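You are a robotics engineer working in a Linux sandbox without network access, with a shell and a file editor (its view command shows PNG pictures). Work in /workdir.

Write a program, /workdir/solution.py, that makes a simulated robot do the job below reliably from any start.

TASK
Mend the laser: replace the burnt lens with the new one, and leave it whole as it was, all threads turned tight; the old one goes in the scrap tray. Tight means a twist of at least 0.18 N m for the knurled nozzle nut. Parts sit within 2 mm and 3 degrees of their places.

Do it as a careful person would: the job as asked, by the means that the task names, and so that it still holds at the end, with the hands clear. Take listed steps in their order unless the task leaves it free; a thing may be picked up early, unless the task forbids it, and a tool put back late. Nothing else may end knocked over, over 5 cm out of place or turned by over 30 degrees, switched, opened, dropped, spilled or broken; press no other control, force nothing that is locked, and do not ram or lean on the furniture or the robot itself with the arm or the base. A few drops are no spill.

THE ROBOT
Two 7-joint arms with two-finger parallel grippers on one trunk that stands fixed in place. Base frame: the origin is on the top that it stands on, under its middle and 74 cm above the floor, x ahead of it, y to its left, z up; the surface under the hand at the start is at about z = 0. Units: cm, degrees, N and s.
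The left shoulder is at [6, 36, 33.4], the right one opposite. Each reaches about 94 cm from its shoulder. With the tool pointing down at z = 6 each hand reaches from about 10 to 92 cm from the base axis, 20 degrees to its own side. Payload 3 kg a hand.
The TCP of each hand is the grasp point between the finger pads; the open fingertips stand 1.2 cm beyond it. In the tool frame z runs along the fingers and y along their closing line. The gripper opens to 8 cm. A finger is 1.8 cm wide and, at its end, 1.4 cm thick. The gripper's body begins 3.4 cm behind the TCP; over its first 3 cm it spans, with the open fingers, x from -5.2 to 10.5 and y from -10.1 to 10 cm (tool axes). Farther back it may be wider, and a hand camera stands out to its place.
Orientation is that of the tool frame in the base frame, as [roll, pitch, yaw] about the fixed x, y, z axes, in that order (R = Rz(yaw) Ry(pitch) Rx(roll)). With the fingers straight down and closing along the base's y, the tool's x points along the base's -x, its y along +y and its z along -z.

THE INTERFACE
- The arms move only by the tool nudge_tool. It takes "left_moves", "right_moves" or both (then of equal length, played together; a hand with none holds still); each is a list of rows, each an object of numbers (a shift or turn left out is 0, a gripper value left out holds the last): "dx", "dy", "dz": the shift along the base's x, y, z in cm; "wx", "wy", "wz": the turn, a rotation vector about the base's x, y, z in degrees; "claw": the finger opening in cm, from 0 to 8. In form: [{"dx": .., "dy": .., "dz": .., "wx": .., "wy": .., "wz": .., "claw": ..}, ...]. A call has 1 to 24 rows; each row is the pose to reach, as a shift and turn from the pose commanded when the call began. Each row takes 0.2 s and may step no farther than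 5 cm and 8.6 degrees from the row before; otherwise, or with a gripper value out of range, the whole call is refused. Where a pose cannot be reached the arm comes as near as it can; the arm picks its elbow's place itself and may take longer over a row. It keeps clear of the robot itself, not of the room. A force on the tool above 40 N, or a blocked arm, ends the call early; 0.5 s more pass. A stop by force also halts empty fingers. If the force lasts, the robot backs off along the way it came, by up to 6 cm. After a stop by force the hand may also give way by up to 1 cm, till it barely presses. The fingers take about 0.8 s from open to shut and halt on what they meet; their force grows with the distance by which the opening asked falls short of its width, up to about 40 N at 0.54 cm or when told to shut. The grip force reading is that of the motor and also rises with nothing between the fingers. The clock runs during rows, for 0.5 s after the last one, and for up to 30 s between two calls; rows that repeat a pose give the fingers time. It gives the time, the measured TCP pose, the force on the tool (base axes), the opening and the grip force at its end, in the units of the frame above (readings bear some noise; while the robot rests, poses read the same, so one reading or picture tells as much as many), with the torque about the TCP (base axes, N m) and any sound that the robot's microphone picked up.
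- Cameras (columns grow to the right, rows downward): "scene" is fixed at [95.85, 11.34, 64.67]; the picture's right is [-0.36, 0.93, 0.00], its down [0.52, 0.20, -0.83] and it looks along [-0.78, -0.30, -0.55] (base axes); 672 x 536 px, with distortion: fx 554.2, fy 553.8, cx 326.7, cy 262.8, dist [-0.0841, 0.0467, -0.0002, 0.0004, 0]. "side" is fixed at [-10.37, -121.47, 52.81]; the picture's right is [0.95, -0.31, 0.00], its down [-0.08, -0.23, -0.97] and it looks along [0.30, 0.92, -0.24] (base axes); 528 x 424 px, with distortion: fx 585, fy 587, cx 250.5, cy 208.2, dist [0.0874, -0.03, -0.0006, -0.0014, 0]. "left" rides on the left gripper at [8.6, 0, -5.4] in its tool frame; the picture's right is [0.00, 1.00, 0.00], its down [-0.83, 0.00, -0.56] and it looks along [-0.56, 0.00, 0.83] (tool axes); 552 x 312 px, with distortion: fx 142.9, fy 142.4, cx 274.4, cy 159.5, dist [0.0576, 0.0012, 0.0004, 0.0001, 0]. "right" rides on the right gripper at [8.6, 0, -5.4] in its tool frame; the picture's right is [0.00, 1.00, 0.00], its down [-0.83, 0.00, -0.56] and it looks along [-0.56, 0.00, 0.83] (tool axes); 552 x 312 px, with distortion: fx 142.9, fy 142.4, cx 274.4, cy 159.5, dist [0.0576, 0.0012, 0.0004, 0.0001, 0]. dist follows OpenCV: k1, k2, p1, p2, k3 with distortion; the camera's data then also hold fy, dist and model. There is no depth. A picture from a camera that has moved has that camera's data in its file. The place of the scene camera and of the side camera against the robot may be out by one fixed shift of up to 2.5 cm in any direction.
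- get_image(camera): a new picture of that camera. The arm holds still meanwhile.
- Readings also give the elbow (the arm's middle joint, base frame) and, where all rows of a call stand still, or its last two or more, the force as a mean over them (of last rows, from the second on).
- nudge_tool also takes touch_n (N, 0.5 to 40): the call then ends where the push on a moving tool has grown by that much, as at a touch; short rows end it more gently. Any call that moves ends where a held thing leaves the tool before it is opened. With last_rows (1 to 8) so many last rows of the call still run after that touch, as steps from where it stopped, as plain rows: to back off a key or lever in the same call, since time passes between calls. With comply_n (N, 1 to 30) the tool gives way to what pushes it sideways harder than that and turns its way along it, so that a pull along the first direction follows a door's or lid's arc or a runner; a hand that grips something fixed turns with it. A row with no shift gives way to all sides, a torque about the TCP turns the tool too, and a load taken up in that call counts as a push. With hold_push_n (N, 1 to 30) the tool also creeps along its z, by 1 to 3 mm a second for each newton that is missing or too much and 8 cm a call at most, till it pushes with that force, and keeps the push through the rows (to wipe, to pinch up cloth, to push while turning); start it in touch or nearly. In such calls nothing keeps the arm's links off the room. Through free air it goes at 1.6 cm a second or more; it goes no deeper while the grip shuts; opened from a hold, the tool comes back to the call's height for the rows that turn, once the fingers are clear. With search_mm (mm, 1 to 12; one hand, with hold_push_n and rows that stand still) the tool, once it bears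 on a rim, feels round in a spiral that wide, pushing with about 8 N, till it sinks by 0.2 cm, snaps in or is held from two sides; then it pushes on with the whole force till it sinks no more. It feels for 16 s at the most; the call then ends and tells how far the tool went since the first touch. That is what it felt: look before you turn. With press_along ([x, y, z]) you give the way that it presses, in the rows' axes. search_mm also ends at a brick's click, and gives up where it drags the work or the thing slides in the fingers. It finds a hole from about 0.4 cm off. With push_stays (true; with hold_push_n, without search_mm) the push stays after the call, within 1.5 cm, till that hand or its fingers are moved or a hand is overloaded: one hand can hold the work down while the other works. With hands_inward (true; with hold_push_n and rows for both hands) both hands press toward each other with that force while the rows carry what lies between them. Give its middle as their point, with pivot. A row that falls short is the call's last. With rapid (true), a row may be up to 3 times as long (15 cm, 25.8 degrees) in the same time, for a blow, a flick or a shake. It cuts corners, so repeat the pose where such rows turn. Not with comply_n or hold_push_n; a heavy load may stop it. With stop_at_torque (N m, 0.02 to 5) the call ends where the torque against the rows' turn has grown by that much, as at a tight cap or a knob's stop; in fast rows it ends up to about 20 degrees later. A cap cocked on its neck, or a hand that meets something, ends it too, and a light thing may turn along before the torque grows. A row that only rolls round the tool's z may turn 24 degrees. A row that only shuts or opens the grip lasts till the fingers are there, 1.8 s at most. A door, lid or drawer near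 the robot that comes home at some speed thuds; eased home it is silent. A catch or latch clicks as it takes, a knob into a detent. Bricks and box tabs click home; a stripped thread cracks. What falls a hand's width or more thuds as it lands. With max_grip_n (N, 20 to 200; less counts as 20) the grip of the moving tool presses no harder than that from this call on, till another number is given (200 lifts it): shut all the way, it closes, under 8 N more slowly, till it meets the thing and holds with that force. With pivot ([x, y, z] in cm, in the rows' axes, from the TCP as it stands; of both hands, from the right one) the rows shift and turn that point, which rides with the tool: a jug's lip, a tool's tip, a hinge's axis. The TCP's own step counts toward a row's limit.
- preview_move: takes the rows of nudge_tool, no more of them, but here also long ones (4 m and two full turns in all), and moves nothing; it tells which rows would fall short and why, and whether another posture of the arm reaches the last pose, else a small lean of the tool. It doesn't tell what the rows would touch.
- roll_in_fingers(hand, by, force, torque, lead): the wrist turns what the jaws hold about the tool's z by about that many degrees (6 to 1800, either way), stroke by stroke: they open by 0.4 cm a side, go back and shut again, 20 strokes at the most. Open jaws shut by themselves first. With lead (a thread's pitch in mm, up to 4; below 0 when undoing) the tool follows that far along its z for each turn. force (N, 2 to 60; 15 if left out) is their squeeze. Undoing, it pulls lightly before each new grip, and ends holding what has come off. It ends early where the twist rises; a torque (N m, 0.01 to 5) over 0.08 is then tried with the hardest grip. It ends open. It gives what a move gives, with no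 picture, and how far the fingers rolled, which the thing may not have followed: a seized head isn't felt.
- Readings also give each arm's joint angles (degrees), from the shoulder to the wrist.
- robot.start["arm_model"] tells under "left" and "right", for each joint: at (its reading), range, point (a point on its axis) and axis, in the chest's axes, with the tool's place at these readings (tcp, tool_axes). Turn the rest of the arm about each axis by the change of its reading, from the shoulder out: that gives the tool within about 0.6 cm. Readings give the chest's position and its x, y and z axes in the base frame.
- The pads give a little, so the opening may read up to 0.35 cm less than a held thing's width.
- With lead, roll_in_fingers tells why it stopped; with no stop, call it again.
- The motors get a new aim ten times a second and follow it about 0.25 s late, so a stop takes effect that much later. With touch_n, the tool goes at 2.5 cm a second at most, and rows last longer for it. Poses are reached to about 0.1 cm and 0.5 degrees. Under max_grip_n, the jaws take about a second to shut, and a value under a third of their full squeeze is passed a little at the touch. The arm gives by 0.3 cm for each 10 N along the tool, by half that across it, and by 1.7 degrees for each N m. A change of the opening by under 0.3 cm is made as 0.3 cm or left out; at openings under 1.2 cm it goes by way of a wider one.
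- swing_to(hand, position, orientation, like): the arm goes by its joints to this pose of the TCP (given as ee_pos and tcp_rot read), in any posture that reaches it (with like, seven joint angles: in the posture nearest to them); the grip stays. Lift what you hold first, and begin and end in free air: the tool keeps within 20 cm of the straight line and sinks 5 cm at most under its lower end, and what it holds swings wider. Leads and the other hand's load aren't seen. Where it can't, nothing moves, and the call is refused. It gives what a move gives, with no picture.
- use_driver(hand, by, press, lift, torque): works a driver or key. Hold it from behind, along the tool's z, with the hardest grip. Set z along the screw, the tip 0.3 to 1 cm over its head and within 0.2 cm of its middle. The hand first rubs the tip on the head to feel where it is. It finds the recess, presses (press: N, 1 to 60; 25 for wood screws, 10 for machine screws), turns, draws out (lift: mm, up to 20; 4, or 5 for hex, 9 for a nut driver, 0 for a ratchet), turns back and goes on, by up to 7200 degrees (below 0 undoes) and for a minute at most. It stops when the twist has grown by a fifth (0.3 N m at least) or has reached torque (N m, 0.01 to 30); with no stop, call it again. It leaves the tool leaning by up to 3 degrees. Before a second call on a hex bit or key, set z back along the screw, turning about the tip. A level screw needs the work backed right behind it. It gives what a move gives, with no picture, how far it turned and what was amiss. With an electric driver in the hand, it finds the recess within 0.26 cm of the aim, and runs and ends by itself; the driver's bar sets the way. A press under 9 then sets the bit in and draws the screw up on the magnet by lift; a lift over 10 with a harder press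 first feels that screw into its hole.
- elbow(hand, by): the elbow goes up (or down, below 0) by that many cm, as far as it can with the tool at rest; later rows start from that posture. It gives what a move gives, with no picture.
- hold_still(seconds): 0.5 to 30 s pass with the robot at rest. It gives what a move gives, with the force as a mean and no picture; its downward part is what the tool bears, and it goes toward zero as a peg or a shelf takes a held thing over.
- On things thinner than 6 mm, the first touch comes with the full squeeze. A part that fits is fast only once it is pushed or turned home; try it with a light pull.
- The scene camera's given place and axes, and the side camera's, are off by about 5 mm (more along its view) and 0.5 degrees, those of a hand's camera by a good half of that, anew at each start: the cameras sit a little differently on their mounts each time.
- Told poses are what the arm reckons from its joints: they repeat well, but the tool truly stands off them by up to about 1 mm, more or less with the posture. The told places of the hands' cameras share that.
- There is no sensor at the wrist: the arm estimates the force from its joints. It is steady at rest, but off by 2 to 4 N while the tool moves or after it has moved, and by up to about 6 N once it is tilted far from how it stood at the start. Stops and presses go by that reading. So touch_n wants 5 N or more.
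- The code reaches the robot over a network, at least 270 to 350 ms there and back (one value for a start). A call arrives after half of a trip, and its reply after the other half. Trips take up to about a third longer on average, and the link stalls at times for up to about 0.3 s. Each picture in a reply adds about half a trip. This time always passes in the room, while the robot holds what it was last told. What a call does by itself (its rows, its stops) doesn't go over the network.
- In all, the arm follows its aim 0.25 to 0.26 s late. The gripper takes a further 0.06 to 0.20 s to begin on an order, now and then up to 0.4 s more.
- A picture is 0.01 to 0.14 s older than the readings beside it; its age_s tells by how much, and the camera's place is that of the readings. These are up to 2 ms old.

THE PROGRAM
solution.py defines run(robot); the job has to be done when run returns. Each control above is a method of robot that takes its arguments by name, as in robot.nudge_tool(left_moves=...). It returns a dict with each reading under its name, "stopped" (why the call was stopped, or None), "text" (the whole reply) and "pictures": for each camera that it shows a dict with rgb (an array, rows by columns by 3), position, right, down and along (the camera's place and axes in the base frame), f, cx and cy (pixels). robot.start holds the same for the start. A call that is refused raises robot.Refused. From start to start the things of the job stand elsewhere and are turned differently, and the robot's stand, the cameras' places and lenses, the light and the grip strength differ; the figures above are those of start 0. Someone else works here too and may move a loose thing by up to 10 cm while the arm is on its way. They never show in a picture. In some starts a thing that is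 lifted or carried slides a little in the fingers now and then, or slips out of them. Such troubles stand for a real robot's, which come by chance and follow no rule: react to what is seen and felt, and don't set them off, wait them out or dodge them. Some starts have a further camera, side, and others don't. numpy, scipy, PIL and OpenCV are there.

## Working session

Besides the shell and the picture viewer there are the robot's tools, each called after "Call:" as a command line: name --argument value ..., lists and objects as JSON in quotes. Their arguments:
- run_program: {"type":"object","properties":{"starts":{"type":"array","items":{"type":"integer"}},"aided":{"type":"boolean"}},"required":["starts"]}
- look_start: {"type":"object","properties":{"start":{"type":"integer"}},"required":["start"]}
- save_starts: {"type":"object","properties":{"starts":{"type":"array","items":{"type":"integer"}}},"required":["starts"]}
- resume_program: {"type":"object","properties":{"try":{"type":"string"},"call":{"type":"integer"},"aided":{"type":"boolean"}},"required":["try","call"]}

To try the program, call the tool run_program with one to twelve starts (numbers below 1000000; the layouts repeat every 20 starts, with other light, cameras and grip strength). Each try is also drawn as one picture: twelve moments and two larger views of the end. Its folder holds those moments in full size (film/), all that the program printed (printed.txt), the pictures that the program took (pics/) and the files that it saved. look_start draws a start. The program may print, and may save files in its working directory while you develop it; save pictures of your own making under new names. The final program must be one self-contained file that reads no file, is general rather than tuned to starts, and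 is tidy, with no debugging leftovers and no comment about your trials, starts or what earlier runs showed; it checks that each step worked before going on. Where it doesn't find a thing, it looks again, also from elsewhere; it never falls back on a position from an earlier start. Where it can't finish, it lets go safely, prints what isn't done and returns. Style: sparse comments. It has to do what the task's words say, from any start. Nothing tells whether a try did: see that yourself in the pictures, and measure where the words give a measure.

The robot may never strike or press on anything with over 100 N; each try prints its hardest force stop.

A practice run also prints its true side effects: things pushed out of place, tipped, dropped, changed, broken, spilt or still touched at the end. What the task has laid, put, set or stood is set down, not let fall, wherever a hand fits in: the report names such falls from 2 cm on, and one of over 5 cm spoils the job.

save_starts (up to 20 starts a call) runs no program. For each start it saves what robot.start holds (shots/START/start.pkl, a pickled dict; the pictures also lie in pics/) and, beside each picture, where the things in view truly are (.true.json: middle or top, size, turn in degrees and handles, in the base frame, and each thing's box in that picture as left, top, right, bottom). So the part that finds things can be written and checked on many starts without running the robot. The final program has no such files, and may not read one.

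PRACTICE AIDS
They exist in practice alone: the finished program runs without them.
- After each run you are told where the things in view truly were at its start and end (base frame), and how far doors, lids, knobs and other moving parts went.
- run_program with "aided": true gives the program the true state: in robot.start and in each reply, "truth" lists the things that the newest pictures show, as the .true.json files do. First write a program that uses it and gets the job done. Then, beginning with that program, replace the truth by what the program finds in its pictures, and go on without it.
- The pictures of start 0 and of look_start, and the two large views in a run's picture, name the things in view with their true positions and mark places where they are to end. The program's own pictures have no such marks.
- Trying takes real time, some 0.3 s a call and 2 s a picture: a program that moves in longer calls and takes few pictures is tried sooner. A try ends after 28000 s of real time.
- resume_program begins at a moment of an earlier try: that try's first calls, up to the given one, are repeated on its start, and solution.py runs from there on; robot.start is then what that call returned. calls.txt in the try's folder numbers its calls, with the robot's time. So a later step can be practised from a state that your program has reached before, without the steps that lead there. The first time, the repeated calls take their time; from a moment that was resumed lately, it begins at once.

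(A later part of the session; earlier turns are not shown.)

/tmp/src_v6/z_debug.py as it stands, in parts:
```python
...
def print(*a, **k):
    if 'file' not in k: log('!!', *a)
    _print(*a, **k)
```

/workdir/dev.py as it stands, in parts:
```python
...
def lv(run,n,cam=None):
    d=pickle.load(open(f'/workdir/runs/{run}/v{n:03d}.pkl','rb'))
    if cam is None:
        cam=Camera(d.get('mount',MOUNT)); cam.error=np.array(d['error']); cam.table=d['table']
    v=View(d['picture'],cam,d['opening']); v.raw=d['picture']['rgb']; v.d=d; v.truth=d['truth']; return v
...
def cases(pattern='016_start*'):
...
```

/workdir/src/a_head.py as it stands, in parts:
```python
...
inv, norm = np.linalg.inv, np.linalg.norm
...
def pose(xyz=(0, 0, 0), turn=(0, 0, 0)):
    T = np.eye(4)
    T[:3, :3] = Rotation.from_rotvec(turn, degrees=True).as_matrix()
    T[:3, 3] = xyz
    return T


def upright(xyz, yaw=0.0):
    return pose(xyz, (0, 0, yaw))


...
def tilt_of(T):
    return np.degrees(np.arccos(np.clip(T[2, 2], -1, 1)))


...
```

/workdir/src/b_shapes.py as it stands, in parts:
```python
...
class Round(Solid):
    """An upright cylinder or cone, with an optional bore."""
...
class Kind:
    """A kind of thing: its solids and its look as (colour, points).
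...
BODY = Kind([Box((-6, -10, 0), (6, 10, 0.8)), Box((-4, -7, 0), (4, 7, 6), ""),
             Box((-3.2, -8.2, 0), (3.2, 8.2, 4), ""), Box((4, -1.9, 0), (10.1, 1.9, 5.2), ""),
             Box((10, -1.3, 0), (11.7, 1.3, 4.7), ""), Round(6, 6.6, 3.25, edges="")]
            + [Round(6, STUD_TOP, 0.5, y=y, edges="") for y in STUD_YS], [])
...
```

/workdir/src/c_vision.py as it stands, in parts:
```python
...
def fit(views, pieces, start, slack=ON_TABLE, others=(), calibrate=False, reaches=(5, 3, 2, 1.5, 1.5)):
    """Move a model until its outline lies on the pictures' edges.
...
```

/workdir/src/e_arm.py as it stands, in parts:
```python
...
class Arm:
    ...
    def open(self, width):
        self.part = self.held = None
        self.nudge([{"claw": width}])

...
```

View /workdir/v/m.png

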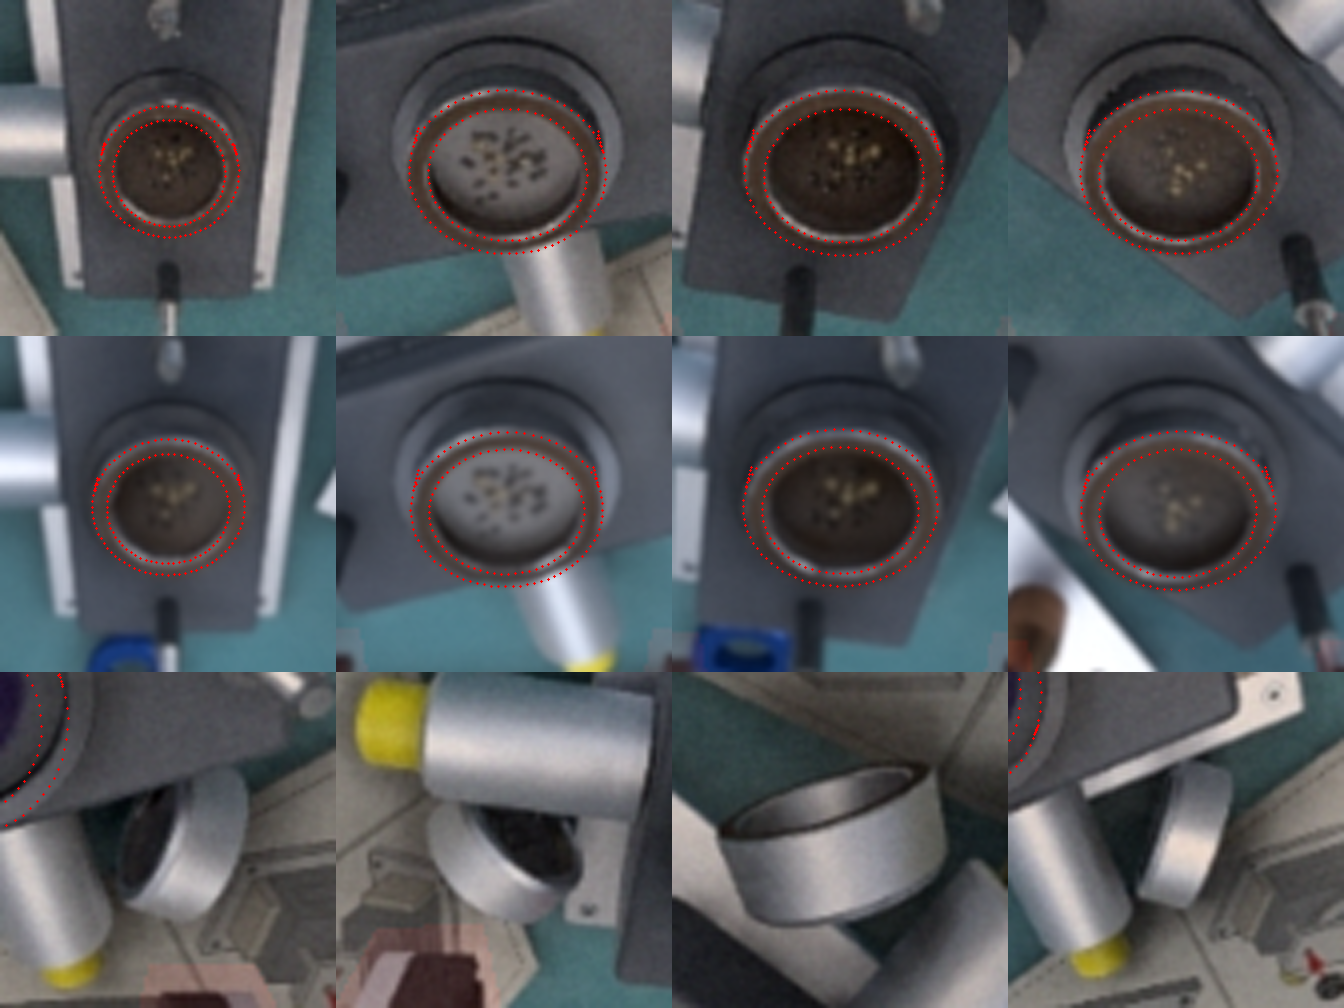

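```bash
cd /workdir && cat > /tmp/r7.py <<'E'
exec(open('/workdir/dev.py').read())
sets=[('040_start417',(34,)),('040_start414',(20,)),('040_start417',(37,38,39)),('040_start414',(23,24,25)),('040_start417',(70,71,72))]
V=[]
for run,ns in sets:
    vs=[lv(run,ns[0])]; vs+=[lv(run,n,vs[0].camera) for n in ns[1:]]; V.append((vs,vs[0].d['head']@pose((0,0,6))))
for c in cases('016_start*'):
    if c['idx']==4 and c['tilt']==0:
        vs=[lv(c['run'],c['close'][0])]; vs+=[lv(c['run'],n,vs[0].camera) for n in c['close'][1:3]]; V.append((vs,upright(c['centre']-(0,0.13,.97))))
for ro,bore in ((2.6,2.1),(2.6,2.0),(2.55,2.0),(2.5,2.0),(2.45,2.0),(2.5,1.95),(2.5,2.05)):
    K=Kind([Round(0,1.75,2.6,edges='sides'),Round(1.7,1.9,ro,bore=bore,edges='top')],[],5.2,.95,1.97); out=[]
    for vs,place in V:
        T,s=fit(vs,[(K,np.eye(4))],place,(0.3,.3,.3,3,3,1e-3),[(BODY,vs[0].d['head'])],reaches=(4,3,2,1.5)); e=inv(place)@T
        out.append('%5.2f/%.0f/%.2f'%(e[2,3],tilt_of(e),s))
    print(ro,bore,*out)
E
python3 /tmp/r7.py
```

```text
2.6 2.1 -0.72/6/0.94 -0.28/1/0.77 -0.21/6/0.70 -0.26/1/0.63 -0.30/3/0.62 -0.31/2/0.68 -0.09/1/0.71 -0.33/4/0.61
2.6 2.0 -0.25/3/0.73 -0.11/1/0.70 -0.13/1/0.89 -0.14/1/0.79 -0.20/1/0.81 -0.20/1/0.85 -0.11/0/0.90 -0.20/2/0.82
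2.55 2.0 -0.38/3/0.83 -0.09/0/0.70 -0.09/3/0.81 -0.16/2/0.71 -0.18/4/0.78 -0.17/4/0.76 -0.07/2/0.84 -0.15/2/0.75
2.5 2.0 -0.30/3/0.95 -0.37/4/0.73 -0.14/4/0.78 -0.13/4/0.70 -0.29/5/0.76 -0.17/5/0.82 -0.12/4/0.79 -0.13/4/0.78
2.45 2.0 -0.24/2/0.94 -0.30/3/0.76 -0.13/2/0.76 -0.14/3/0.71 -0.30/3/0.76 -0.14/3/0.86 -0.10/3/0.80 -0.10/3/0.83
2.5 1.95 -0.17/2/0.79 -0.23/4/0.69 -0.14/5/0.69 -0.07/4/0.70 -0.26/6/0.74 -0.12/4/0.75 -0.01/1/0.70 -0.10/3/0.76
2.5 2.05 -0.48/4/0.94 -0.48/4/0.75 -0.21/4/0.71 -0.20/3/0.65 -0.34/4/0.74 -0.22/5/0.77 -0.14/4/0.76 -0.28/3/0.72
```

```bash
cd /workdir && wc -l src/*.py && cat build.sh && cat src/a_head.py src/b_shapes.py
```

```text
   95 src/a_head.py
  143 src/b_shapes.py
  243 src/c_vision.py
   70 src/d_room.py
  283 src/e_arm.py
  819 src/f_job.py
   73 src/z_debug.py
 1726 total
#!/bin/bash
cd /workdir
if [ "$1" = final ]; then cat src/[a-f]_*.py > solution.py; else cat src/[a-f]_*.py src/z_debug.py $1 > solution.py; fi
python3 -c "import ast;ast.parse(open('solution.py').read())" && python3 -c "import solution" && rm -f log.txt calls.pkl
"""Replace the burnt lens of the laser head: take it apart, swap the lens, rebuild it, tighten it.

Lengths are in cm, angles in degrees; poses are 4x4 matrices in the base frame.
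"""
from collections import namedtuple
from contextlib import suppress
from itertools import chain, islice, product

import cv2
import numpy as np
from scipy import ndimage
from scipy.spatial.transform import Rotation

inv, norm = np.linalg.inv, np.linalg.norm

# The laser head, measured from the middle of its foot.
LENS_Z, RING_Z, PLATE_Z, NUT_Z = 6.0, 7.3, 9.0, 9.8
STUD_YS, STUD_TOP = (-5.5, 5.5), 11.2
PITCH, THREAD_DEPTH = 0.1, 0.63
TRAY_FLOOR = 0.4

ABOVE_NOZZLE = 12.15  # the TCP's height at a nut; it keeps the palm off the nozzle's tip
NUT_OPENING = 3.25  # any wider, and a finger brushes the nozzle as the wrist rolls
MIN_LEAN = -22  # any farther, and the hand's camera meets the table
TIGHT = 0.2  # N m

ALL_EDGES = "top bottom sides"


# ---------------------------------------------------------------- poses

def pose(xyz=(0, 0, 0), turn=(0, 0, 0)):
    T = np.eye(4)
    T[:3, :3] = Rotation.from_rotvec(turn, degrees=True).as_matrix()
    T[:3, 3] = xyz
    return T


def upright(xyz, yaw=0.0):
    return pose(xyz, (0, 0, yaw))


def tool_pose(xyz, yaw, lean=0.0):
    """Fingers down. At yaw 0 they close along y, with the camera on the -x side."""
    return upright(xyz, yaw) @ pose(turn=(0, 180 + lean, 0))


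def raised(T, dz):
    return pose((0, 0, dz)) @ T


def backed(T, dz):
    """A tool pose drawn back by dz in height, slanting the way that the tool leans."""
    return pose(dz * np.r_[-0.75 * T[:2, 2], 1]) @ T


def apply(T, points):
    return np.asarray(points, float) @ T[:3, :3].T + T[:3, 3]


def turn_between(A, B):
    return Rotation.from_matrix(B[:3, :3] @ A[:3, :3].T).as_rotvec(degrees=True)


def yaw_of(T):
    return np.degrees(np.arctan2(-T[0, 1], T[1, 1]))


def tilt_of(T):
    return np.degrees(np.arccos(np.clip(T[2, 2], -1, 1)))


def righting_lean(held):
    """The tool's lean at which a thing with this pose in the tool frame stands upright."""
    return wrap(np.degrees(np.arctan2(held[0, 2], -held[2, 2])) - 60) + 60


def alike(A, B):
    return norm((A - B)[:3, 3]) < 3 and norm(turn_between(A, B)) < 11 + 14 * (abs(A[2, 2] - B[2, 2]) < 0.01)


def wrap(angle):
    return (angle + 180) % 360 - 180


def grid(xs, ys, zs):
    axes = np.meshgrid(xs, ys, zs, indexing="ij")
    return np.stack(axes, -1).reshape(-1, 3).astype(float)


def circle(r, z, n=16, y=0.0):
    a = np.arange(n) * 2 * np.pi / n
    return np.c_[r * np.cos(a), y + r * np.sin(a), np.full(n, z)]


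# ---------------------------------------------------------------- shapes

class Solid:
    def contains(self, P, grow=0.0):
        return self.overshoot(P).max(-1) < grow

    def distance(self, P):
        q = self.overshoot(P)
        return norm(np.maximum(q, 0), axis=-1) + np.minimum(q.max(-1), 0)


class Box(Solid):
    def __init__(self, lo, hi, edges="top"):
        self.lo, self.hi, self.edges = np.minimum(lo, hi), np.maximum(lo, hi), edges

    def overshoot(self, P):
        return np.maximum(self.lo - P, P - self.hi)

    def skin(self, spacing):
        P = grid(*(np.linspace(a, b, int((b - a) / spacing) + 2) for a, b in zip(self.lo, self.hi)))
        return P[~self.contains(P, -0.01)]

    def outline(self, eye, edges):
        """Points and tangents along the rims."""
        for z in [self.hi[2]] * ("top" in edges) + [self.lo[2]] * ("bottom" in edges):
            for k in (0, 1):
                along = np.arange(self.lo[k] + 0.4, self.hi[k] - 0.3, 0.3)
                for side in (self.lo, self.hi):
                    P = np.tile([side[0], side[1], z], (len(along), 1)).astype(float)
                    P[:, k] = along
                    yield P, np.tile(np.eye(3)[k], (len(along), 1))


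class Round(Solid):
    """An upright cylinder or cone, with an optional bore."""

    def __init__(self, z0, z1, r0, r1=None, y=0.0, bore=0.0, edges=ALL_EDGES):
        self.z0, self.z1, self.r0, self.r1 = z0, z1, r0, r0 if r1 is None else r1
        self.y, self.bore, self.edges = y, bore, edges
        self.lo, self.hi = np.array([-r0, y - r0, z0]), np.array([r0, y + r0, z1])

    def radius(self, z):
        return np.interp(z, (self.z0, self.z1), (self.r0, self.r1))

    def overshoot(self, P):
        z = P[..., 2]
        return np.stack([np.hypot(P[..., 0], P[..., 1] - self.y) - self.radius(z),
                         np.maximum(self.z0 - z, z - self.z1)], -1)

    def skin(self, spacing):
        return np.vstack([circle(self.radius(z), z, int(6.3 * self.r0 / spacing) + 6, self.y)
                          for z in np.linspace(self.z0, self.z1, int((self.z1 - self.z0) / spacing) + 2)])

    def outline(self, eye, edges):
        rims = [(self.r1, self.z1), (self.bore, self.z1)] * ("top" in edges)
        rims += [(self.r0, self.z0), (self.bore, self.z0)] * ("bottom" in edges)
        for r, z in rims:
            if r:
                P = circle(r, z, int(14 + 24 * r), self.y)
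                yield P, np.c_[self.y - P[:, 1], P[:, 0], np.zeros(len(P))] / r
        slope = (self.r1 - self.r0) / (self.z1 - self.z0)
        cos = (self.r0 + slope * (eye[2] - self.z0)) / np.hypot(eye[0], eye[1] - self.y)
        if "sides" in edges and abs(cos) < 0.9:
            h = np.arange(0.2, self.z1 - self.z0 - 0.1, 0.2)[:, None]
            for a in np.arctan2(eye[1] - self.y, eye[0]) + np.arccos(cos) * np.array([1, -1]):
                out = np.array([np.cos(a), np.sin(a), 0])
                up = slope * out + (0, 0, 1)
                yield self.r0 * out + (0, self.y, self.z0) + h * up, np.tile(up, (len(h), 1))


def skin(solids, spacing=1.2):
    return np.vstack([solid.skin(spacing) for solid in solids])


def distance_to(things, points):
    """The signed distance of points from things given as (kind, pose)."""
    return np.min([solid.distance(apply(inv(T), points)) for kind, T in things for solid in kind.solids], 0)


class Kind:
    """A kind of thing: its solids and its look as (colour, points).

    A loose part is gripped by its waist, with the TCP at grip_z when it stands. Its look is given
    about the waist, and tilts are the ways in which it may come to lie.
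    """

    def __init__(self, solids, look, width=0.0, waist=0.0, grip_z=0.0, tilts=(0,)):
        self.solids, self.look, self.width = solids, look, width
        self.waist, self.grip_z, self.tilts = waist, grip_z, tilts
        self.height = max(s.hi[2] for s in solids)
        self.round = all(isinstance(s, Round) for s in solids)


def patch(colour, inner, outer):
    return [(colour, circle(inner, 0.3, 8)), ("not " + colour, circle(outer, 0, 12))]


NUT = Kind([Round(0, 0.65, 0.75, edges=""), Round(0.65, 1.62, 1.28, edges="bottom sides"),
            Round(1.4, 1.62, 1.24, bore=0.35, edges="top")],
           patch("black", 0.7, 2.2), 2.6, 1.1, 1.75, (0, 44, 90, 180))
RING = Kind([Round(0, 0.6, 2.05, bore=1.5, edges=""), Round(0.6, 1.7, 2.6, bore=1.5)],
            patch("blue", 2.05, 3.8), 5.2, 1.15, 2.0, (0, 45, 90, 180))
CELL = [Round(0, 1.9, 2.6, bore=2.1, edges="top sides")]
LENS = Kind(CELL, patch("glass", 1.2, 3.2) + [("steel", circle(2.35, 0.8, 12))], 5.2, 0.95, 1.97, (0, 30, 90))
BURNT = Kind(CELL, patch("soot", 1.2, 3.6), 5.2, 0.95, 1.97, (0, 30, 90))
PLATE = Kind([Box((-2.7, -6.9, 0), (2.7, 6.9, 0.8)), Round(0.8, 3.1, 1.57, edges="sides"),
              Round(3.1, 6.03, 1.57, 0.63, edges="top sides")],
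             patch("copper", 0.8, 4.0), 3.2, 2.6, 2.9, (0, 112))
TRAY = Kind([Box((5.1 * s, -6.5, 0), (5.5 * s, 6.5, 2.8)) for s in (-1, 1)]
            + [Box((-5.5, 6.1 * s, 0), (5.5, 6.5 * s, 2.8)) for s in (-1, 1)]
            + [Box((-5.5, -6.5, 0), (5.5, 6.5, TRAY_FLOOR), "")],
            [("red", grid((-4.6, -2, 2, 4.6), (-5.6, -2, 2, 5.6), 2.6)),
             ("table", np.r_[grid((-6.8, 6.8), (-5, 0, 5), 2), grid((-4, 0, 4), (-7.8, 7.8), 2)])])
BODY = Kind([Box((-6, -10, 0), (6, 10, 0.8)), Box((-4, -7, 0), (4, 7, 6), ""),
             Box((-3.2, -8.2, 0), (3.2, 8.2, 4), ""), Box((4, -1.9, 0), (10.1, 1.9, 5.2), ""),
             Box((10, -1.3, 0), (11.7, 1.3, 4.7), ""), Round(6, 6.6, 3.25, edges="")]
            + [Round(6, STUD_TOP, 0.5, y=y, edges="") for y in STUD_YS], [])
HEAD = Kind(BODY.solids + [Round(6, 9, 2.6, edges="")],
            [("copper", circle(0.7, 12.5, 8)),
             ("dim", np.vstack([circle(0.8, 11.4, 8, y) for y in STUD_YS])),
             ("steel", grid((-2.1, 2.1), (-3.6, -2.6, 2.6, 3.6), 9.8)),
             ("steel", grid((-5.3, 5.3), (-9.3, 9.3), 0.8)),
             ("yellow", grid((10.4, 11), (-0.4, 0.4), 3.6))])
PLATE_PLACE = pose((0, 0, PLATE_Z))
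NUT_PLACES = [pose((0, y, NUT_Z)) for y in STUD_YS]
WHOLE_HEAD = [(HEAD, np.eye(4)), (PLATE, PLATE_PLACE)] + [(NUT, p) for p in NUT_PLACES]


def fingers(opening):
    y = opening / 2
    return [box for s in (-1, 1) for box in (
        Box((-0.95, s * (y - 0.05), -1.0), (0.95, s * (y + 1.45), 1.2)),
        Box((-1.05, s * (y + 0.3), -2.0), (1.05, s * (y + 2.2), -0.4)),
        Box((-1.1, s * (y + 0.3), -3.4), (1.1, s * (y + 2.7), -1.6)))]


PALM = [Box((-3.2, -10.2, -12), (3.2, 10.2, -3.4)), Box((-5.3, -2.2, -9), (0, 2.2, -4.5))]
HAND_CAMERA = [Box((6.8, -1.8, -9), (11, 1.8, -4.5)), Box((3, -1, -12), (9, 1, -7))]
HAND_SKIN = np.r_[skin(PALM + HAND_CAMERA), skin([Round(-30, -12, 6.5)], 3)]
WRIST_SKIN = np.r_[skin([Round(-24, 6, 7.2)], 3),
                   apply(pose(turn=(90, 0, 0)), skin([Round(-13, 13, 5.5)], 3))]
```

```bash
cd /workdir && cat src/c_vision.py
```

```text
# ---------------------------------------------------------------- seeing

def ramp(v, zero, one):
    return np.clip((v - zero) / (one - zero), 0, 1)


def camera_pose(picture):
    T = np.eye(4)
    T[:3] = np.array([picture[k] for k in ("right", "down", "along", "position")]).T
    return T


class Camera:
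    """A hand camera: its told place on the tool, the error of that, and the table's colour in it."""

    def __init__(self, mount):
        self.mount = mount
        self.error = np.zeros(6)
        self.table = None


class View:
    def __init__(self, picture, camera, opening):
        self.camera, self.opening = camera, opening
        self.told = camera_pose(picture)
        self.tool = self.told @ inv(camera.mount)
        self.focal = np.array([picture["f"], picture.get("fy", picture["f"])])
        self.centre = np.array([picture["cx"], picture["cy"]])
        self.dist = picture.get("dist", np.zeros(5))
        self.rgb = cv2.GaussianBlur(picture["rgb"].astype(np.float32), (0, 0), 0.7)
        self.size = np.array(self.rgb.shape[1::-1])
        self.open = self._unhidden()
        self.colours = self._colours()

    def frame(self):
        return self.told @ pose(self.camera.error[:3], self.camera.error[3:])

    def project(self, points):
        c = apply(inv(self.frame()), points)
        x, y = np.moveaxis(c[..., :2] / np.maximum(c[..., 2:], 1e-3), -1, 0).clip(-4, 4)
        k1, k2, p1, p2, k3 = self.dist
        r2 = x * x + y * y
        g = 1 + r2 * (k1 + r2 * (k2 + r2 * k3))
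        u = x * g + 2 * p1 * x * y + p2 * (r2 + 2 * x * x)
        v = y * g + 2 * p2 * x * y + p1 * (r2 + 2 * y * y)
        return np.where(c[..., 2:] > 0.5, np.stack([u, v], -1) * self.focal + self.centre, -99)

    def sample(self, image, points):
        """The image's values at these points, and which of them are in sight."""
        uv = np.rint(self.project(points)).astype(int)
        u, v = np.moveaxis(np.clip(uv, 0, self.size - 1), -1, 0)
        return image[v, u], self.open[v, u]

    def _unhidden(self):
        mask = np.zeros(self.rgb.shape[:2], np.uint8)
        mask[3:int(0.87 * self.size[1]), 3:-3] = 1
        for box in fingers(self.opening):
            corners = self.project(apply(self.tool, grid(*zip(box.lo, box.hi))))
            cv2.fillConvexPoly(mask, cv2.convexHull(np.rint(corners).astype(np.int32)), 0)
        return cv2.erode(mask, np.ones((5, 5), np.uint8)) > 0

    def _colours(self):
        """Soft colour classes, taken relative to the table top."""
        log = np.log(self.rgb + 6)
        f = np.dstack([log[..., 0] - log[..., 1], log[..., 2] - log[..., 1], log[..., 1]])
        if self.camera.table is None:
            values, seen = self.sample(f, grid(np.arange(5, 50, 1.5), np.arange(-35, 35, 1.5), 0))
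            close = norm(values[seen, None, :2] - values[seen, :2], axis=-1) < 0.08
            self.camera.table = np.median(values[seen][close[close.sum(1).argmax()]], axis=0)
        alike = self.open & (norm((f - self.camera.table)[..., :2], axis=-1) < 0.13)
        table = np.median(f[alike], axis=0) if alike.mean() > 0.05 else self.camera.table
        red, blue, light = np.moveaxis(f - table, -1, 0)
        grey = ramp(red, 0.08, 0.2) * ramp(red, 0.8, 0.6) * ramp(abs(blue + 0.02), 0.28, 0.18)
        colours = {
            "table": ramp(abs(red), 0.19, 0.11) * ramp(abs(blue), 0.13, 0.07)
            * ramp(light, -1.2, -0.8) * ramp(light, 0.45, 0.3),
            "steel": grey * ramp(light, -0.45, -0.05),
            "dim": ramp(light, 0.1, -0.5),
            "black": ramp(light, -0.45, -0.8) * ramp(red, 0.6, 0.45) * ramp(blue, 0.3, 0.18),
            "glass": ramp(blue - 0.15 * red, 0.04, 0.1) * ramp(blue, 0.4, 0.25) * ramp(light, -0.7, -0.4),
            "soot": ramp(red, 0.3, 0.4) * ramp(red, 1.0, 0.8) * ramp(blue, -0.035, -0.08)
            * ramp(light, 0.3, 0.0),
            "blue": ramp(blue, 0.25, 0.45),
            "red": ramp(red, 0.9, 1.2) * ramp(blue, -0.3, -0.15),
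            "copper": ramp(red, 0.35, 0.5) * ramp(blue, -0.1, -0.22) * ramp(blue, -0.9, -0.7),
            "yellow": ramp(blue, -0.2, -0.5),
        }
        return {**colours, **{"not " + name: 1 - image for name, image in colours.items()}}

    def nearest_edges(self, uv, normal, reach):
        """Offsets along the normals to the most telling edge, and its weight."""
        steps = np.arange(-reach - 1, reach + 1.01, 0.5)
        at = (uv[:, None] + steps[:, None] * normal[:, None]).astype(np.float32)
        profile = cv2.remap(self.rgb, at[..., 0], at[..., 1], cv2.INTER_CUBIC,
                            borderMode=cv2.BORDER_REPLICATE)
        g = norm(profile[:, 2:] - profile[:, :-2], axis=-1)
        peaks = (g[:, 1:-1] >= g[:, :-2]) & (g[:, 1:-1] > g[:, 2:])
        merit = peaks * np.sqrt(g[:, 1:-1]) * np.exp(-(steps[2:-2] / reach) ** 2)
        k, rows = merit.argmax(1), np.arange(len(uv))
        a, b, c = g[rows, k], g[rows, k + 1], g[rows, k + 2]
        offset = steps[k + 2] + 0.25 * (c - a) / np.maximum(2 * b - a - c, 1e-3)
        return offset.clip(-reach, reach), peaks[rows, k] * ramp(b, 3, 20)


def likeness(views, look, centres, yaw=0.0):
    """How well the pictures match a look placed at each centre, from 0 to 1."""
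    scores = []
    for colour, points in look:
        P = centres[:, None] + apply(upright((0, 0, 0), yaw), points)
        total, count = 0.0, 0.0
        for view in views:
            values, seen = view.sample(view.colours[colour], P)
            total, count = total + (values * seen).mean(1), count + seen.mean(1)
        scores.append(total / np.maximum(count, 0.75))
    return np.prod(np.array(scores) + 0.02, axis=0) ** (1 / len(scores))


def search(views, kind, around, radius):
    """The best upright pose of the head or the tray near a point, and its likeness."""
    offsets = np.arange(-radius, radius + 0.01, 0.4)
    centres = grid(around[0] + offsets, around[1] + offsets, 0)
    colour, points = kind.look[0]
    centres = centres[np.argsort(-likeness(views, [(colour, points[::2])], centres))[:1200]]
    turns = np.arange(0, 360, 4)
    scores = np.array([likeness(views, kind.look, centres, yaw) for yaw in turns])
    i, j = np.nonzero(scores >= scores.max() - 0.02)
    best = np.unravel_index(scores.argmax(), scores.shape)
    near = (norm(centres[j] - centres[best[1]], axis=1) < 2) & (abs(i - best[0]) < 4)
    return upright(centres[j[near]].mean(0), turns[i[near]].mean()), scores.max()


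def patches(views, kind, centres):
    """Where among centres a part of this kind seems to lie, the likeliest place first."""
    scores = likeness(views, kind.look, centres) if views else np.zeros(0)
    while scores.max(initial=0) > 0.45:
        apart = norm(centres - centres[scores.argmax()], axis=1)
        yield centres[(apart < 1.5) & (scores > scores.max() - 0.05)].mean(0)
        scores[apart < 4] = 0


def visible_outline(view, pieces, T, others):
    """Outline points and tangents, in the frame T, of pieces given as (kind, pose in T)."""
    eye = view.frame()[:3, 3]
    points, tangents = [], []
    for kind, place in pieces:
        fallen = tilt_of(T @ place) > 25
        for solid in kind.solids:
            for P, D in solid.outline(apply(inv(T @ place), eye), ALL_EDGES if fallen else solid.edges):
                points.append(apply(place, P))
                tangents.append(D @ place[:3, :3].T)
    points, tangents = np.vstack(points), np.vstack(tangents)
    P = apply(T, points)
    seen = view.sample(view.open, P)[1]
    rays = (eye - P) / norm(eye - P, axis=1, keepdims=True)
    marched = P[:, None] + np.r_[0.15:2:0.15, 2:18:0.4][:, None] * rays[:, None]
    for kind, place in [(k, T @ p) for k, p in pieces] + list(others):
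        Q = apply(inv(place), marched)
        lo, hi = Q.min(0), Q.max(0)
        for solid in kind.solids:
            steps = np.all((hi > solid.lo) & (lo < solid.hi), axis=1)
            seen &= ~solid.contains(Q[:, steps], -0.02).any(1)
    return points[seen], tangents[seen]


Fit = namedtuple("Fit", "pose support")
ON_TABLE, LOOSE = (1, 1, 1e-3, 1e-3, 1e-3, 10), (1, 1, 1, 20, 20, 20)


def fit(views, pieces, start, slack=ON_TABLE, others=(), calibrate=False, reaches=(5, 3, 2, 1.5, 1.5)):
    """Move a model until its outline lies on the pictures' edges.

    slack gives the expected error of start along and about its own axes. With calibrate the
    camera's mounting error is solved for as well.
    """
    camera = views[0].camera
    spread = np.r_[slack, (0.3, 0.3, 0.3, 0.4, 0.4, 0.4) if calibrate else ()]
    x = np.r_[np.zeros(6), camera.error if calibrate else ()]

    def placed(x):
        if calibrate:
            camera.error = x[6:]
        return start @ pose(x[:3], x[3:6])

    for reach in reaches:
        T, matches = placed(x), []
        for view in views:
            P, D = visible_outline(view, pieces, T, others)
            if len(P):
                uv = view.project(apply(T, P))
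                normal = (view.project(apply(T, P + 0.02 * D)) - uv)[:, ::-1] * (1, -1)
                normal /= norm(normal, axis=1, keepdims=True) + 1e-9
                offset, weight = view.nearest_edges(uv, normal, reach)
                matches.append((view, P, normal, uv + offset[:, None] * normal, weight))
        if sum(len(m[1]) for m in matches) < 12:
            return Fit(start, 0.0)
        weight = np.concatenate([m[4] for m in matches])

        def misses(x):
            T = placed(x)
            return np.concatenate([((view.project(apply(T, P)) - edge) * normal).sum(1)
                                   for view, P, normal, edge, _ in matches])

        r = misses(x)
        J = np.array([misses(x + 1e-3 * e) - r for e in np.eye(len(x))]).T / 1e-3
        step = np.zeros(len(x))
        for _ in range(8):
            w = weight / (1 + ((r + J @ step) / (0.3 * reach)) ** 2)
            H = J.T @ (J * w[:, None]) + np.diag(spread ** -2.0)
            step = -np.linalg.solve(H, J.T @ (w * r) + x / spread ** 2)
        x = x + step
    return Fit(placed(x), np.mean((abs(misses(x)) < 0.8) & (weight > 0.1)))


def fit_lying(views, kind, centre, things):
    """The pose of a part that lies near centre, any way up, on the table or on things."""
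    points = skin(kind.solids, 0.5)

    def attempt(place, start, slack, **options):
        frame, support = fit(views, [(kind, place)], start, slack, **options)
        P = apply(frame @ place, points)
        gap = min(P[:, 2].min(), distance_to(things, P).min())
        support *= -0.6 < gap < 1.0
        merit = support - 0.6 * np.clip(abs(gap) - 0.2, 0, 0.5) + 0.08 * (slack is ON_TABLE)
        return merit, support, place, frame, slack

    around = centre + grid(*[np.arange(-3, 3.1, 0.4)] * 3)
    around = around[around[:, 2] > 0]
    scores = likeness(views, [(kind.look[0][0], np.zeros((1, 3)))], around)
    bulk = around[scores > scores.max() - 0.15].mean(0)
    rough = []
    for tilt in kind.tilts:
        place = pose(turn=(0, tilt, 0)) @ pose((0, 0, -kind.waist))
        lying_z = -apply(place, points)[:, 2].min()
        symmetric = kind.round and tilt % 180 == 0
        starts = [(centre + (0, 0, dz), LOOSE) for dz in ((-1, 0, 1) if symmetric else (0,))]
        starts += [(np.r_[at[:2], lying_z], ON_TABLE) for at in (centre, bulk) if centre[2] < 5]
        for yaw in [0] if symmetric else np.arange(0, 360, 30 if kind.round else 22.5):
            rough += [attempt(place, upright(at, yaw), slack, reaches=(7, 5, 3, 2)) for at, slack in starts]
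    fine = [attempt(*a[2:], others=things, reaches=(3, 3, 2, 2, 1.5, 1.5))
            for a in sorted(rough, key=lambda a: a[0])[-8:]]
    _, support, place, frame, _ = max(fine, key=lambda a: a[0])
    return Fit(frame @ place, support)
```

```bash
cd /workdir && cat src/d_room.py
```

```text
# ---------------------------------------------------------------- free space

class Room:
    """Where the table is bare, and how far any point is from the things on it."""

    CELL, FAR, TALLEST = 0.5, 3.0, 27.0
    CORNER, SHAPE = np.array([-15.0, -75.0, 0.0]), (180, 256, 68)
    LEFT_LIMIT = 52.0  # a wall may stand just beyond the left shoulder
    NEAR_SIDE = 45.0  # a camera farther out may see in under things that lean back

    def __init__(self):
        self.bare = np.zeros(self.SHAPE[:2], bool)
        self.axes = [c + self.CELL * np.arange(n) for c, n in zip(self.CORNER, self.SHAPE)]
        self.leeway = None
        self.distance = self.wary_distance = np.broadcast_to(self.axes[2] - self.TALLEST, self.SHAPE)

    def note(self, view):
        floor = grid(self.axes[0], self.axes[1], 0)
        table, seen = view.sample(view.colours["table"], floor)
        eye = view.frame()[:3, 3]
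        steep = norm(floor[:, :2] - eye[:2], axis=1) < 2.2 * eye[2]
        if eye[0] < self.NEAR_SIDE:
            self.bare |= ((table > 0.5) & seen & steep).reshape(self.bare.shape)

    def build(self, things, explained):
        """things are obstacles; whatever else hides the table, explained aside, is taken as a mound.

        The table behind a broad thing does not count as free.
        In the wary map the mounds ahead of the robot are broader and steep at their left and right.
        """
        known = np.full(self.SHAPE, self.FAR, np.float32)
        covered = np.zeros(self.SHAPE[:2], bool)
        for (kind, T), in_the_way in [(t, True) for t in things] + [(t, False) for t in explained]:
            P = apply(T, skin(kind.solids))
            near = [np.nonzero((a > lo - self.FAR) & (a < hi + self.FAR))[0]
                    for a, lo, hi in zip(self.axes, P.min(0), P.max(0))]
            d = distance_to([(kind, T)], grid(*(a[i] for a, i in zip(self.axes, near))))
            d = d.reshape([len(i) for i in near])
            covered[np.ix_(*near[:2])] |= (d < 0.2).any(2)
            if in_the_way:
                known[np.ix_(*near)] = np.minimum(known[np.ix_(*near)], d)
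        spread = ndimage.distance_transform_edt
        level = self.bare | (spread(~covered) * self.CELL < 1.6)
        labels = ndimage.label(ndimage.binary_opening(level, iterations=2))[0]
        unknown = ndimage.binary_opening(labels != np.bincount(labels.ravel())[1:].argmax() + 1)
        ahead = self.axes[0][:, None] > 20
        unknown |= np.maximum.accumulate(ndimage.binary_opening(unknown & ahead, np.ones((6, 56))))
        self.leeway = (spread(~unknown) - spread(unknown)) * self.CELL
        self.distance = np.minimum(np.minimum(known, self.mounds(self.leeway)),
                                   self.LEFT_LIMIT - self.axes[1][:, None])
        broad = ndimage.maximum_filter(unknown & ahead, (1, 13))
        leeway = (spread(~broad) - spread(broad, sampling=(1, 6))) * self.CELL
        self.wary_distance = np.minimum(self.distance, self.mounds(leeway))

    def mounds(self, leeway):
        s, z = leeway[..., None], self.axes[2]
        return np.maximum(np.maximum(s, z - self.TALLEST), (z - 2.5 + 1.8 * s) / np.hypot(1, 1.8))

    def lookup(self, field, points):
        index = np.moveaxis((points - self.CORNER) / self.CELL, -1, 0)[:field.ndim]
        return ndimage.map_coordinates(field, index, order=1, mode="nearest")

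    def clearance(self, points, wary=False):
        """The least distance over the last axis of points."""
        return self.lookup(self.wary_distance if wary else self.distance, points).min(-1)

    def deep_in_mound(self, points):
        return self.lookup(self.leeway, points) < -3.5
```

```bash
cd /workdir && cat src/e_arm.py
```

```text
# ---------------------------------------------------------------- arms

class Mishap(Exception):
    """A step went wrong in a way that another attempt may mend."""


class Hemmed(Mishap):
    """The arm itself, not its hand, kept a move from being made."""


class GiveUp(Exception):
    pass


class Arm:
    REST = {"left": (62, 28, 48), "right": (19, -82, 38)}
    EASY_TWIST = {"left": 12, "right": 0}  # of the upper arm; keeps the left elbow off the wall
    STROKE, ROLL_STEP = 285.0, 23.9
    SHOULDER_Z, UPPER_ARM, FOREARM, ELBOW_KINK = 33.4, 32.7, 39.3, 0.21
    WRIST_BACK, WRIST_ASIDE = 20.7, 8.8

    def __init__(self, robot, side, readings):
        self.robot, self.side, self.readings = robot, side, readings
        model = robot.start["arm_model"][side]
        self.base = np.array(model["point"][0][:2]) + robot.start["chest position"][:2]
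        self.wrist_range = model["range"][6]
        self.wrist_sign = -np.sign(np.dot(model["axis"][6], model["tool_axes"][2]))
        self.bias, self.bias_samples = np.zeros(3), []
        self.camera = Camera(inv(self.tool) @ camera_pose(robot.start["pictures"][side]))
        self.part = self.held = self.width = self.stopped = None
        self.blocked_at = []

    def reading(self, name):
        return self.readings[f"{self.side}_{name}"]

    @property
    def tool(self):
        turn = Rotation.from_euler("xyz", self.reading("tcp_rot"), degrees=True)
        return pose(self.bias + self.reading("ee_pos"), turn.as_rotvec(degrees=True))

    @property
    def opening(self):
        return self.reading("grip_width")

    def holding(self):
        return self.part is not None and self.opening > 0.3

    def holds_squarely(self):
        """Whether the fingers close across the waist of the part, at right angles to its axis."""
        return abs(self.held[1, 2]) < 0.27 and abs(self.width - self.part.kind.width) < 0.35

    def holds_upright(self):
        return self.holds_squarely() and tilt_of(self.held) > 174 and norm(self.held[:2, 3]) < 0.5

    def call(self, name, **arguments):
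        reply = getattr(self.robot, name)(**arguments)
        self.readings.update(reply)
        self.stopped = reply["stopped"]
        if self.part and abs(self.opening - self.width) > 0.45:
            self.width = self.opening
            raise Mishap(f"the {self.part.name} " + ("shifted in the fingers" if self.holding() else "slipped"))

    def nudge(self, rows, **options):
        self.call("nudge_tool", **{f"{self.side}_moves": rows}, **options)

    def look(self):
        picture = self.robot.get_image(camera=self.side)["pictures"][self.side]
        self.learn_bias(np.array(picture["position"]))
        return View(picture, self.camera, self.opening)

    def learn_bias(self, eye):
        """Split the camera's told place into its mount and a steady bias of the pose readings."""
        self.bias_samples.append(np.c_[np.eye(3), self.tool[:3, :3], eye - self.reading("ee_pos")])
        rows = np.vstack(self.bias_samples + [0.1 * np.eye(3, 7)])
        x = np.linalg.lstsq(rows[:, :6], rows[:, 6], rcond=None)[0]
        self.bias, self.camera.mount[:3, 3] = x[:3], x[3:]

    def close(self):
        self.nudge([{"claw": 0}], max_grip_n=200)

    def open(self, width):
        self.part = self.held = None
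        self.nudge([{"claw": width}])

    def spread(self, width):
        if abs(self.opening - width) > 0.3:
            self.open(width)

    def straighten(self):
        """Undo, with the tool at rest, the twist that turning the hand leaves in the upper arm."""
        twist = np.inf
        while True:
            like = np.array(self.reading("joint angles"))
            before, twist = twist, like[2] - self.EASY_TWIST[self.side]
            if not 18 < abs(twist) < abs(before) - 5:
                return
            like[[0, 2]] += np.clip(twist, -30, 30) * np.array([1, -1])
            try:
                self.call("swing_to", hand=self.side, position=self.tool[:3, 3].tolist(),
                          orientation=list(self.reading("tcp_rot")), like=like.tolist())
            except self.robot.Refused:
                return

    def radius(self, points):
        return norm(np.asarray(points)[..., :2] - self.base, axis=-1)

    def bearing(self, point):
        return np.degrees(np.arctan2(point[1] - self.base[1], point[0] - self.base[0]))

    def within_reach(self, point):
        """The nearest point on the same bearing where the elbow stays ahead of the shoulder."""
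        least = np.interp(point[2], (8, 20, 30, 40), (32, 39, 45, 48))
        radius = self.radius(point)
        return np.r_[self.base + (point[:2] - self.base) * np.clip(radius, least, 70) / radius, point[2]]

    def wrist_at(self, T):
        """The wrist's frame (z along the forearm, y along its hinge) and bend for the tool at T."""
        axis = T[:3, 2]
        centre = flange = T[:3, 3] - self.WRIST_BACK * axis
        for _ in range(3):
            out, rise = self.radius(centre), centre[2] - self.SHOULDER_Z
            span = np.hypot(out, rise)
            sag = (span ** 2 + self.FOREARM ** 2 - self.UPPER_ARM ** 2) / (2 * span * self.FOREARM)
            pitch = np.arctan2(rise, out) - np.arccos(min(sag, 1)) - self.ELBOW_KINK
            frame = upright(centre, self.bearing(centre)) @ pose(turn=(0, 90 - np.degrees(pitch), 0))
            aside = np.cross(axis, frame[:3, 1])
            centre = flange - self.WRIST_ASIDE * aside / norm(aside)
        x, _, z = axis @ frame[:3, :3]
        return frame, np.degrees(np.arctan2(x, z))

    def span(self, T):
        """How far the wrist is from the shoulder."""
        centre = self.wrist_at(T)[0][:3, 3]
        return np.hypot(self.radius(centre), centre[2] - self.SHOULDER_Z)

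    def lifted(self, T, dz):
        """T raised by dz, and moved out and ahead as far as the wrist needs to pass the shoulder."""
        outward = upright((0, 0, 0), self.bearing(T[:3, 3]) / 2)[:3, 0]
        T = raised(T, dz)
        while dz > 0 and self.span(T) < 24:
            T = pose(outward) @ T
        return T

    def wrist_turn(self, goal):
        """The turn about the vertical that leads to goal, and the wrist's room to spare there."""
        turn = wrap(yaw_of(goal) - yaw_of(self.tool)) + np.array([0, -360, 360])
        swing = wrap(self.bearing(goal[:3, 3]) - self.bearing(self.tool[:3, 3]))
        angle = self.reading("joint angles")[6] + self.wrist_sign * (turn - swing)
        spare = np.minimum(angle - self.wrist_range[0], self.wrist_range[1] - angle)
        return turn[spare.argmax()], spare.max()

    def line(self, goal, step, start=None, turn_step=8.0):
        """Poses on the way to goal, which runs evenly in radius, bearing and height."""
        start = self.tool if start is None else start
        yaw = wrap(yaw_of(goal) - yaw_of(start))
        if abs(yaw) > 10:
            yaw = self.wrist_turn(goal)[0] - self.wrist_turn(start)[0]
        rest = turn_between(start, upright((0, 0, 0), -yaw) @ goal)
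        a, b = (np.array([self.radius(T[:3, 3]), np.radians(self.bearing(T[:3, 3])), T[2, 3]])
                for T in (start, goal))
        length = norm((b - a) * (1, max(a[0], b[0]), 1))
        n = int(max(length / step, (abs(yaw) + norm(rest)) / turn_step)) + 1
        poses = []
        for f in np.arange(1, n + 1) / n:
            radius, angle, height = a + f * (b - a)
            T = upright((0, 0, 0), f * yaw) @ pose(turn=f * rest) @ start
            T[:3, 3] = np.r_[self.base + radius * np.array([np.cos(angle), np.sin(angle)]), height]
            poses.append(T)
        return poses

    @staticmethod
    def rows(start, poses):
        rows, last = [], np.zeros(3)
        for T in poses:
            turn = turn_between(start, T)
            other_way = turn * (1 - 360 / max(norm(turn), 1e-6))
            last = min(turn, other_way, key=lambda t: norm(t - last))
            values = np.r_[T[:3, 3] - start[:3, 3], last].tolist()
            rows.append(dict(zip(("dx", "dy", "dz", "wx", "wy", "wz"), values)))
        return rows

    def can_follow(self, waypoints):
        poses = [self.tool]
        for T in waypoints:
            poses += self.line(T, 15, poses[-1], 60)
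        reply = self.robot.preview_move(**{f"{self.side}_moves": self.rows(poses[0], poses[1:25])})
        return "fall short" not in reply["text"]

    def slide(self, goal, step=4.0, **options):
        """Go straight toward goal, as far as nothing stops the hand."""
        poses = [self.tool] + self.line(goal, step) + [goal] * (1 + (step > 1))
        for i in range(0, len(poses) - 1, 20):
            self.nudge(self.rows(poses[i], poses[i + 1:i + 21]), **options)
            if self.stopped:
                return

    def miss(self, goal):
        return norm(goal[:3, 3] - self.tool[:3, 3]) + 0.1 * norm(turn_between(self.tool, goal))

    def move(self, goal, step=4.0, **options):
        for _ in range(2):
            self.slide(goal, step, **options)
            if self.miss(goal) < 0.5:
                return
            if "blocked" in (self.stopped or ""):
                self.blocked_at.append(goal)
                raise Hemmed(f"the {self.side} arm was blocked")
        if self.stopped:
            raise Mishap(f"the {self.side} hand met something")
        raise Hemmed(f"the {self.side} hand fell short")

    def was_blocked_near(self, T):
        return any(norm((T - at)[:3, 3]) < 8 and norm(turn_between(T, at)) < 30 for at in self.blocked_at)

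    def fly(self, goal):
        """Move through free air, minding the posture on the way."""
        for T in self.line(goal, 45, turn_step=125):
            self.move(T, 3.0 if self.part else 4.5)
            self.straighten()

    def settle(self, goal, within=0.04):
        for _ in range(4):
            self.slide(goal, 0.5)
            error = self.tool[:3, 3] - goal[:3, 3]
            if norm(error[:2]) < within and norm(turn_between(self.tool, goal)) < 0.5:
                return

    def lower(self, goal, force=6.0, beyond=0.25):
        """Go down gently until something carries the load; gives the height left above goal."""
        for push in (force, force + 3):
            self.slide(raised(goal, -beyond), 0.15, touch_n=push)
            gap = self.tool[2, 3] - goal[2, 3]
            if gap < 0.12:
                break
        return gap

    def feel_in(self, goal, within_mm):
        self.nudge([{"dz": 0}] * 3, hold_push_n=8, search_mm=within_mm, press_along=[0, 0, -1])
        return self.tool[2, 3] - goal[2, 3]

    @staticmethod
    def roll_rows(angle, rise=0.0, step=ROLL_STEP):
        n = int(abs(angle) / step) + 1
        return [{"wz": float(angle * k / n), "dz": float(rise * k / n)} for k in range(1, n + 1)]

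    def roll(self, angle):
        self.nudge(self.roll_rows(angle))

    def swivel(self, angle):
        """Roll in free air."""
        self.roll(angle)
        self.straighten()

    def wind_up_angle(self, way):
        """The roll to where a whole stroke (way 1: anticlockwise from above) can begin."""
        centred = self.wrist_sign * (np.mean(self.wrist_range) - self.reading("joint angles")[6])
        return centred - way * self.STROKE / 2

    def stroke(self, angle, step=ROLL_STEP, **options):
        """Turn a gripped nut along its thread."""
        start = self.tool
        self.nudge(self.roll_rows(angle, PITCH * angle / 360, step), **options)
        if self.stopped or norm((self.tool - start)[:3, 3]) > 0.6:
            raise Mishap("the hand met something while turning a nut")

    def twist(self):
        """The torque against a clockwise turn."""
        return self.reading("wrist_torque")[2]

    def regrip(self, way, height):
        """Let go of the nut, wind the wrist up and take the nut again at this height."""
        rows = self.roll_rows(self.wind_up_angle(way), height - self.tool[2, 3])
        self.part = self.held = None
        self.nudge([{"claw": NUT_OPENING}] + rows + [{**rows[-1], "claw": 0}], max_grip_n=200)
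        if abs(self.opening - NUT.width) > 0.4:
            raise Mishap("the fingers missed the nut")

    def pulls_free(self, distance):
        start = self.tool
        self.slide(raised(start, distance), 0.15, touch_n=7)
        return self.tool[2, 3] - start[2, 3] > 0.75 * distance
```

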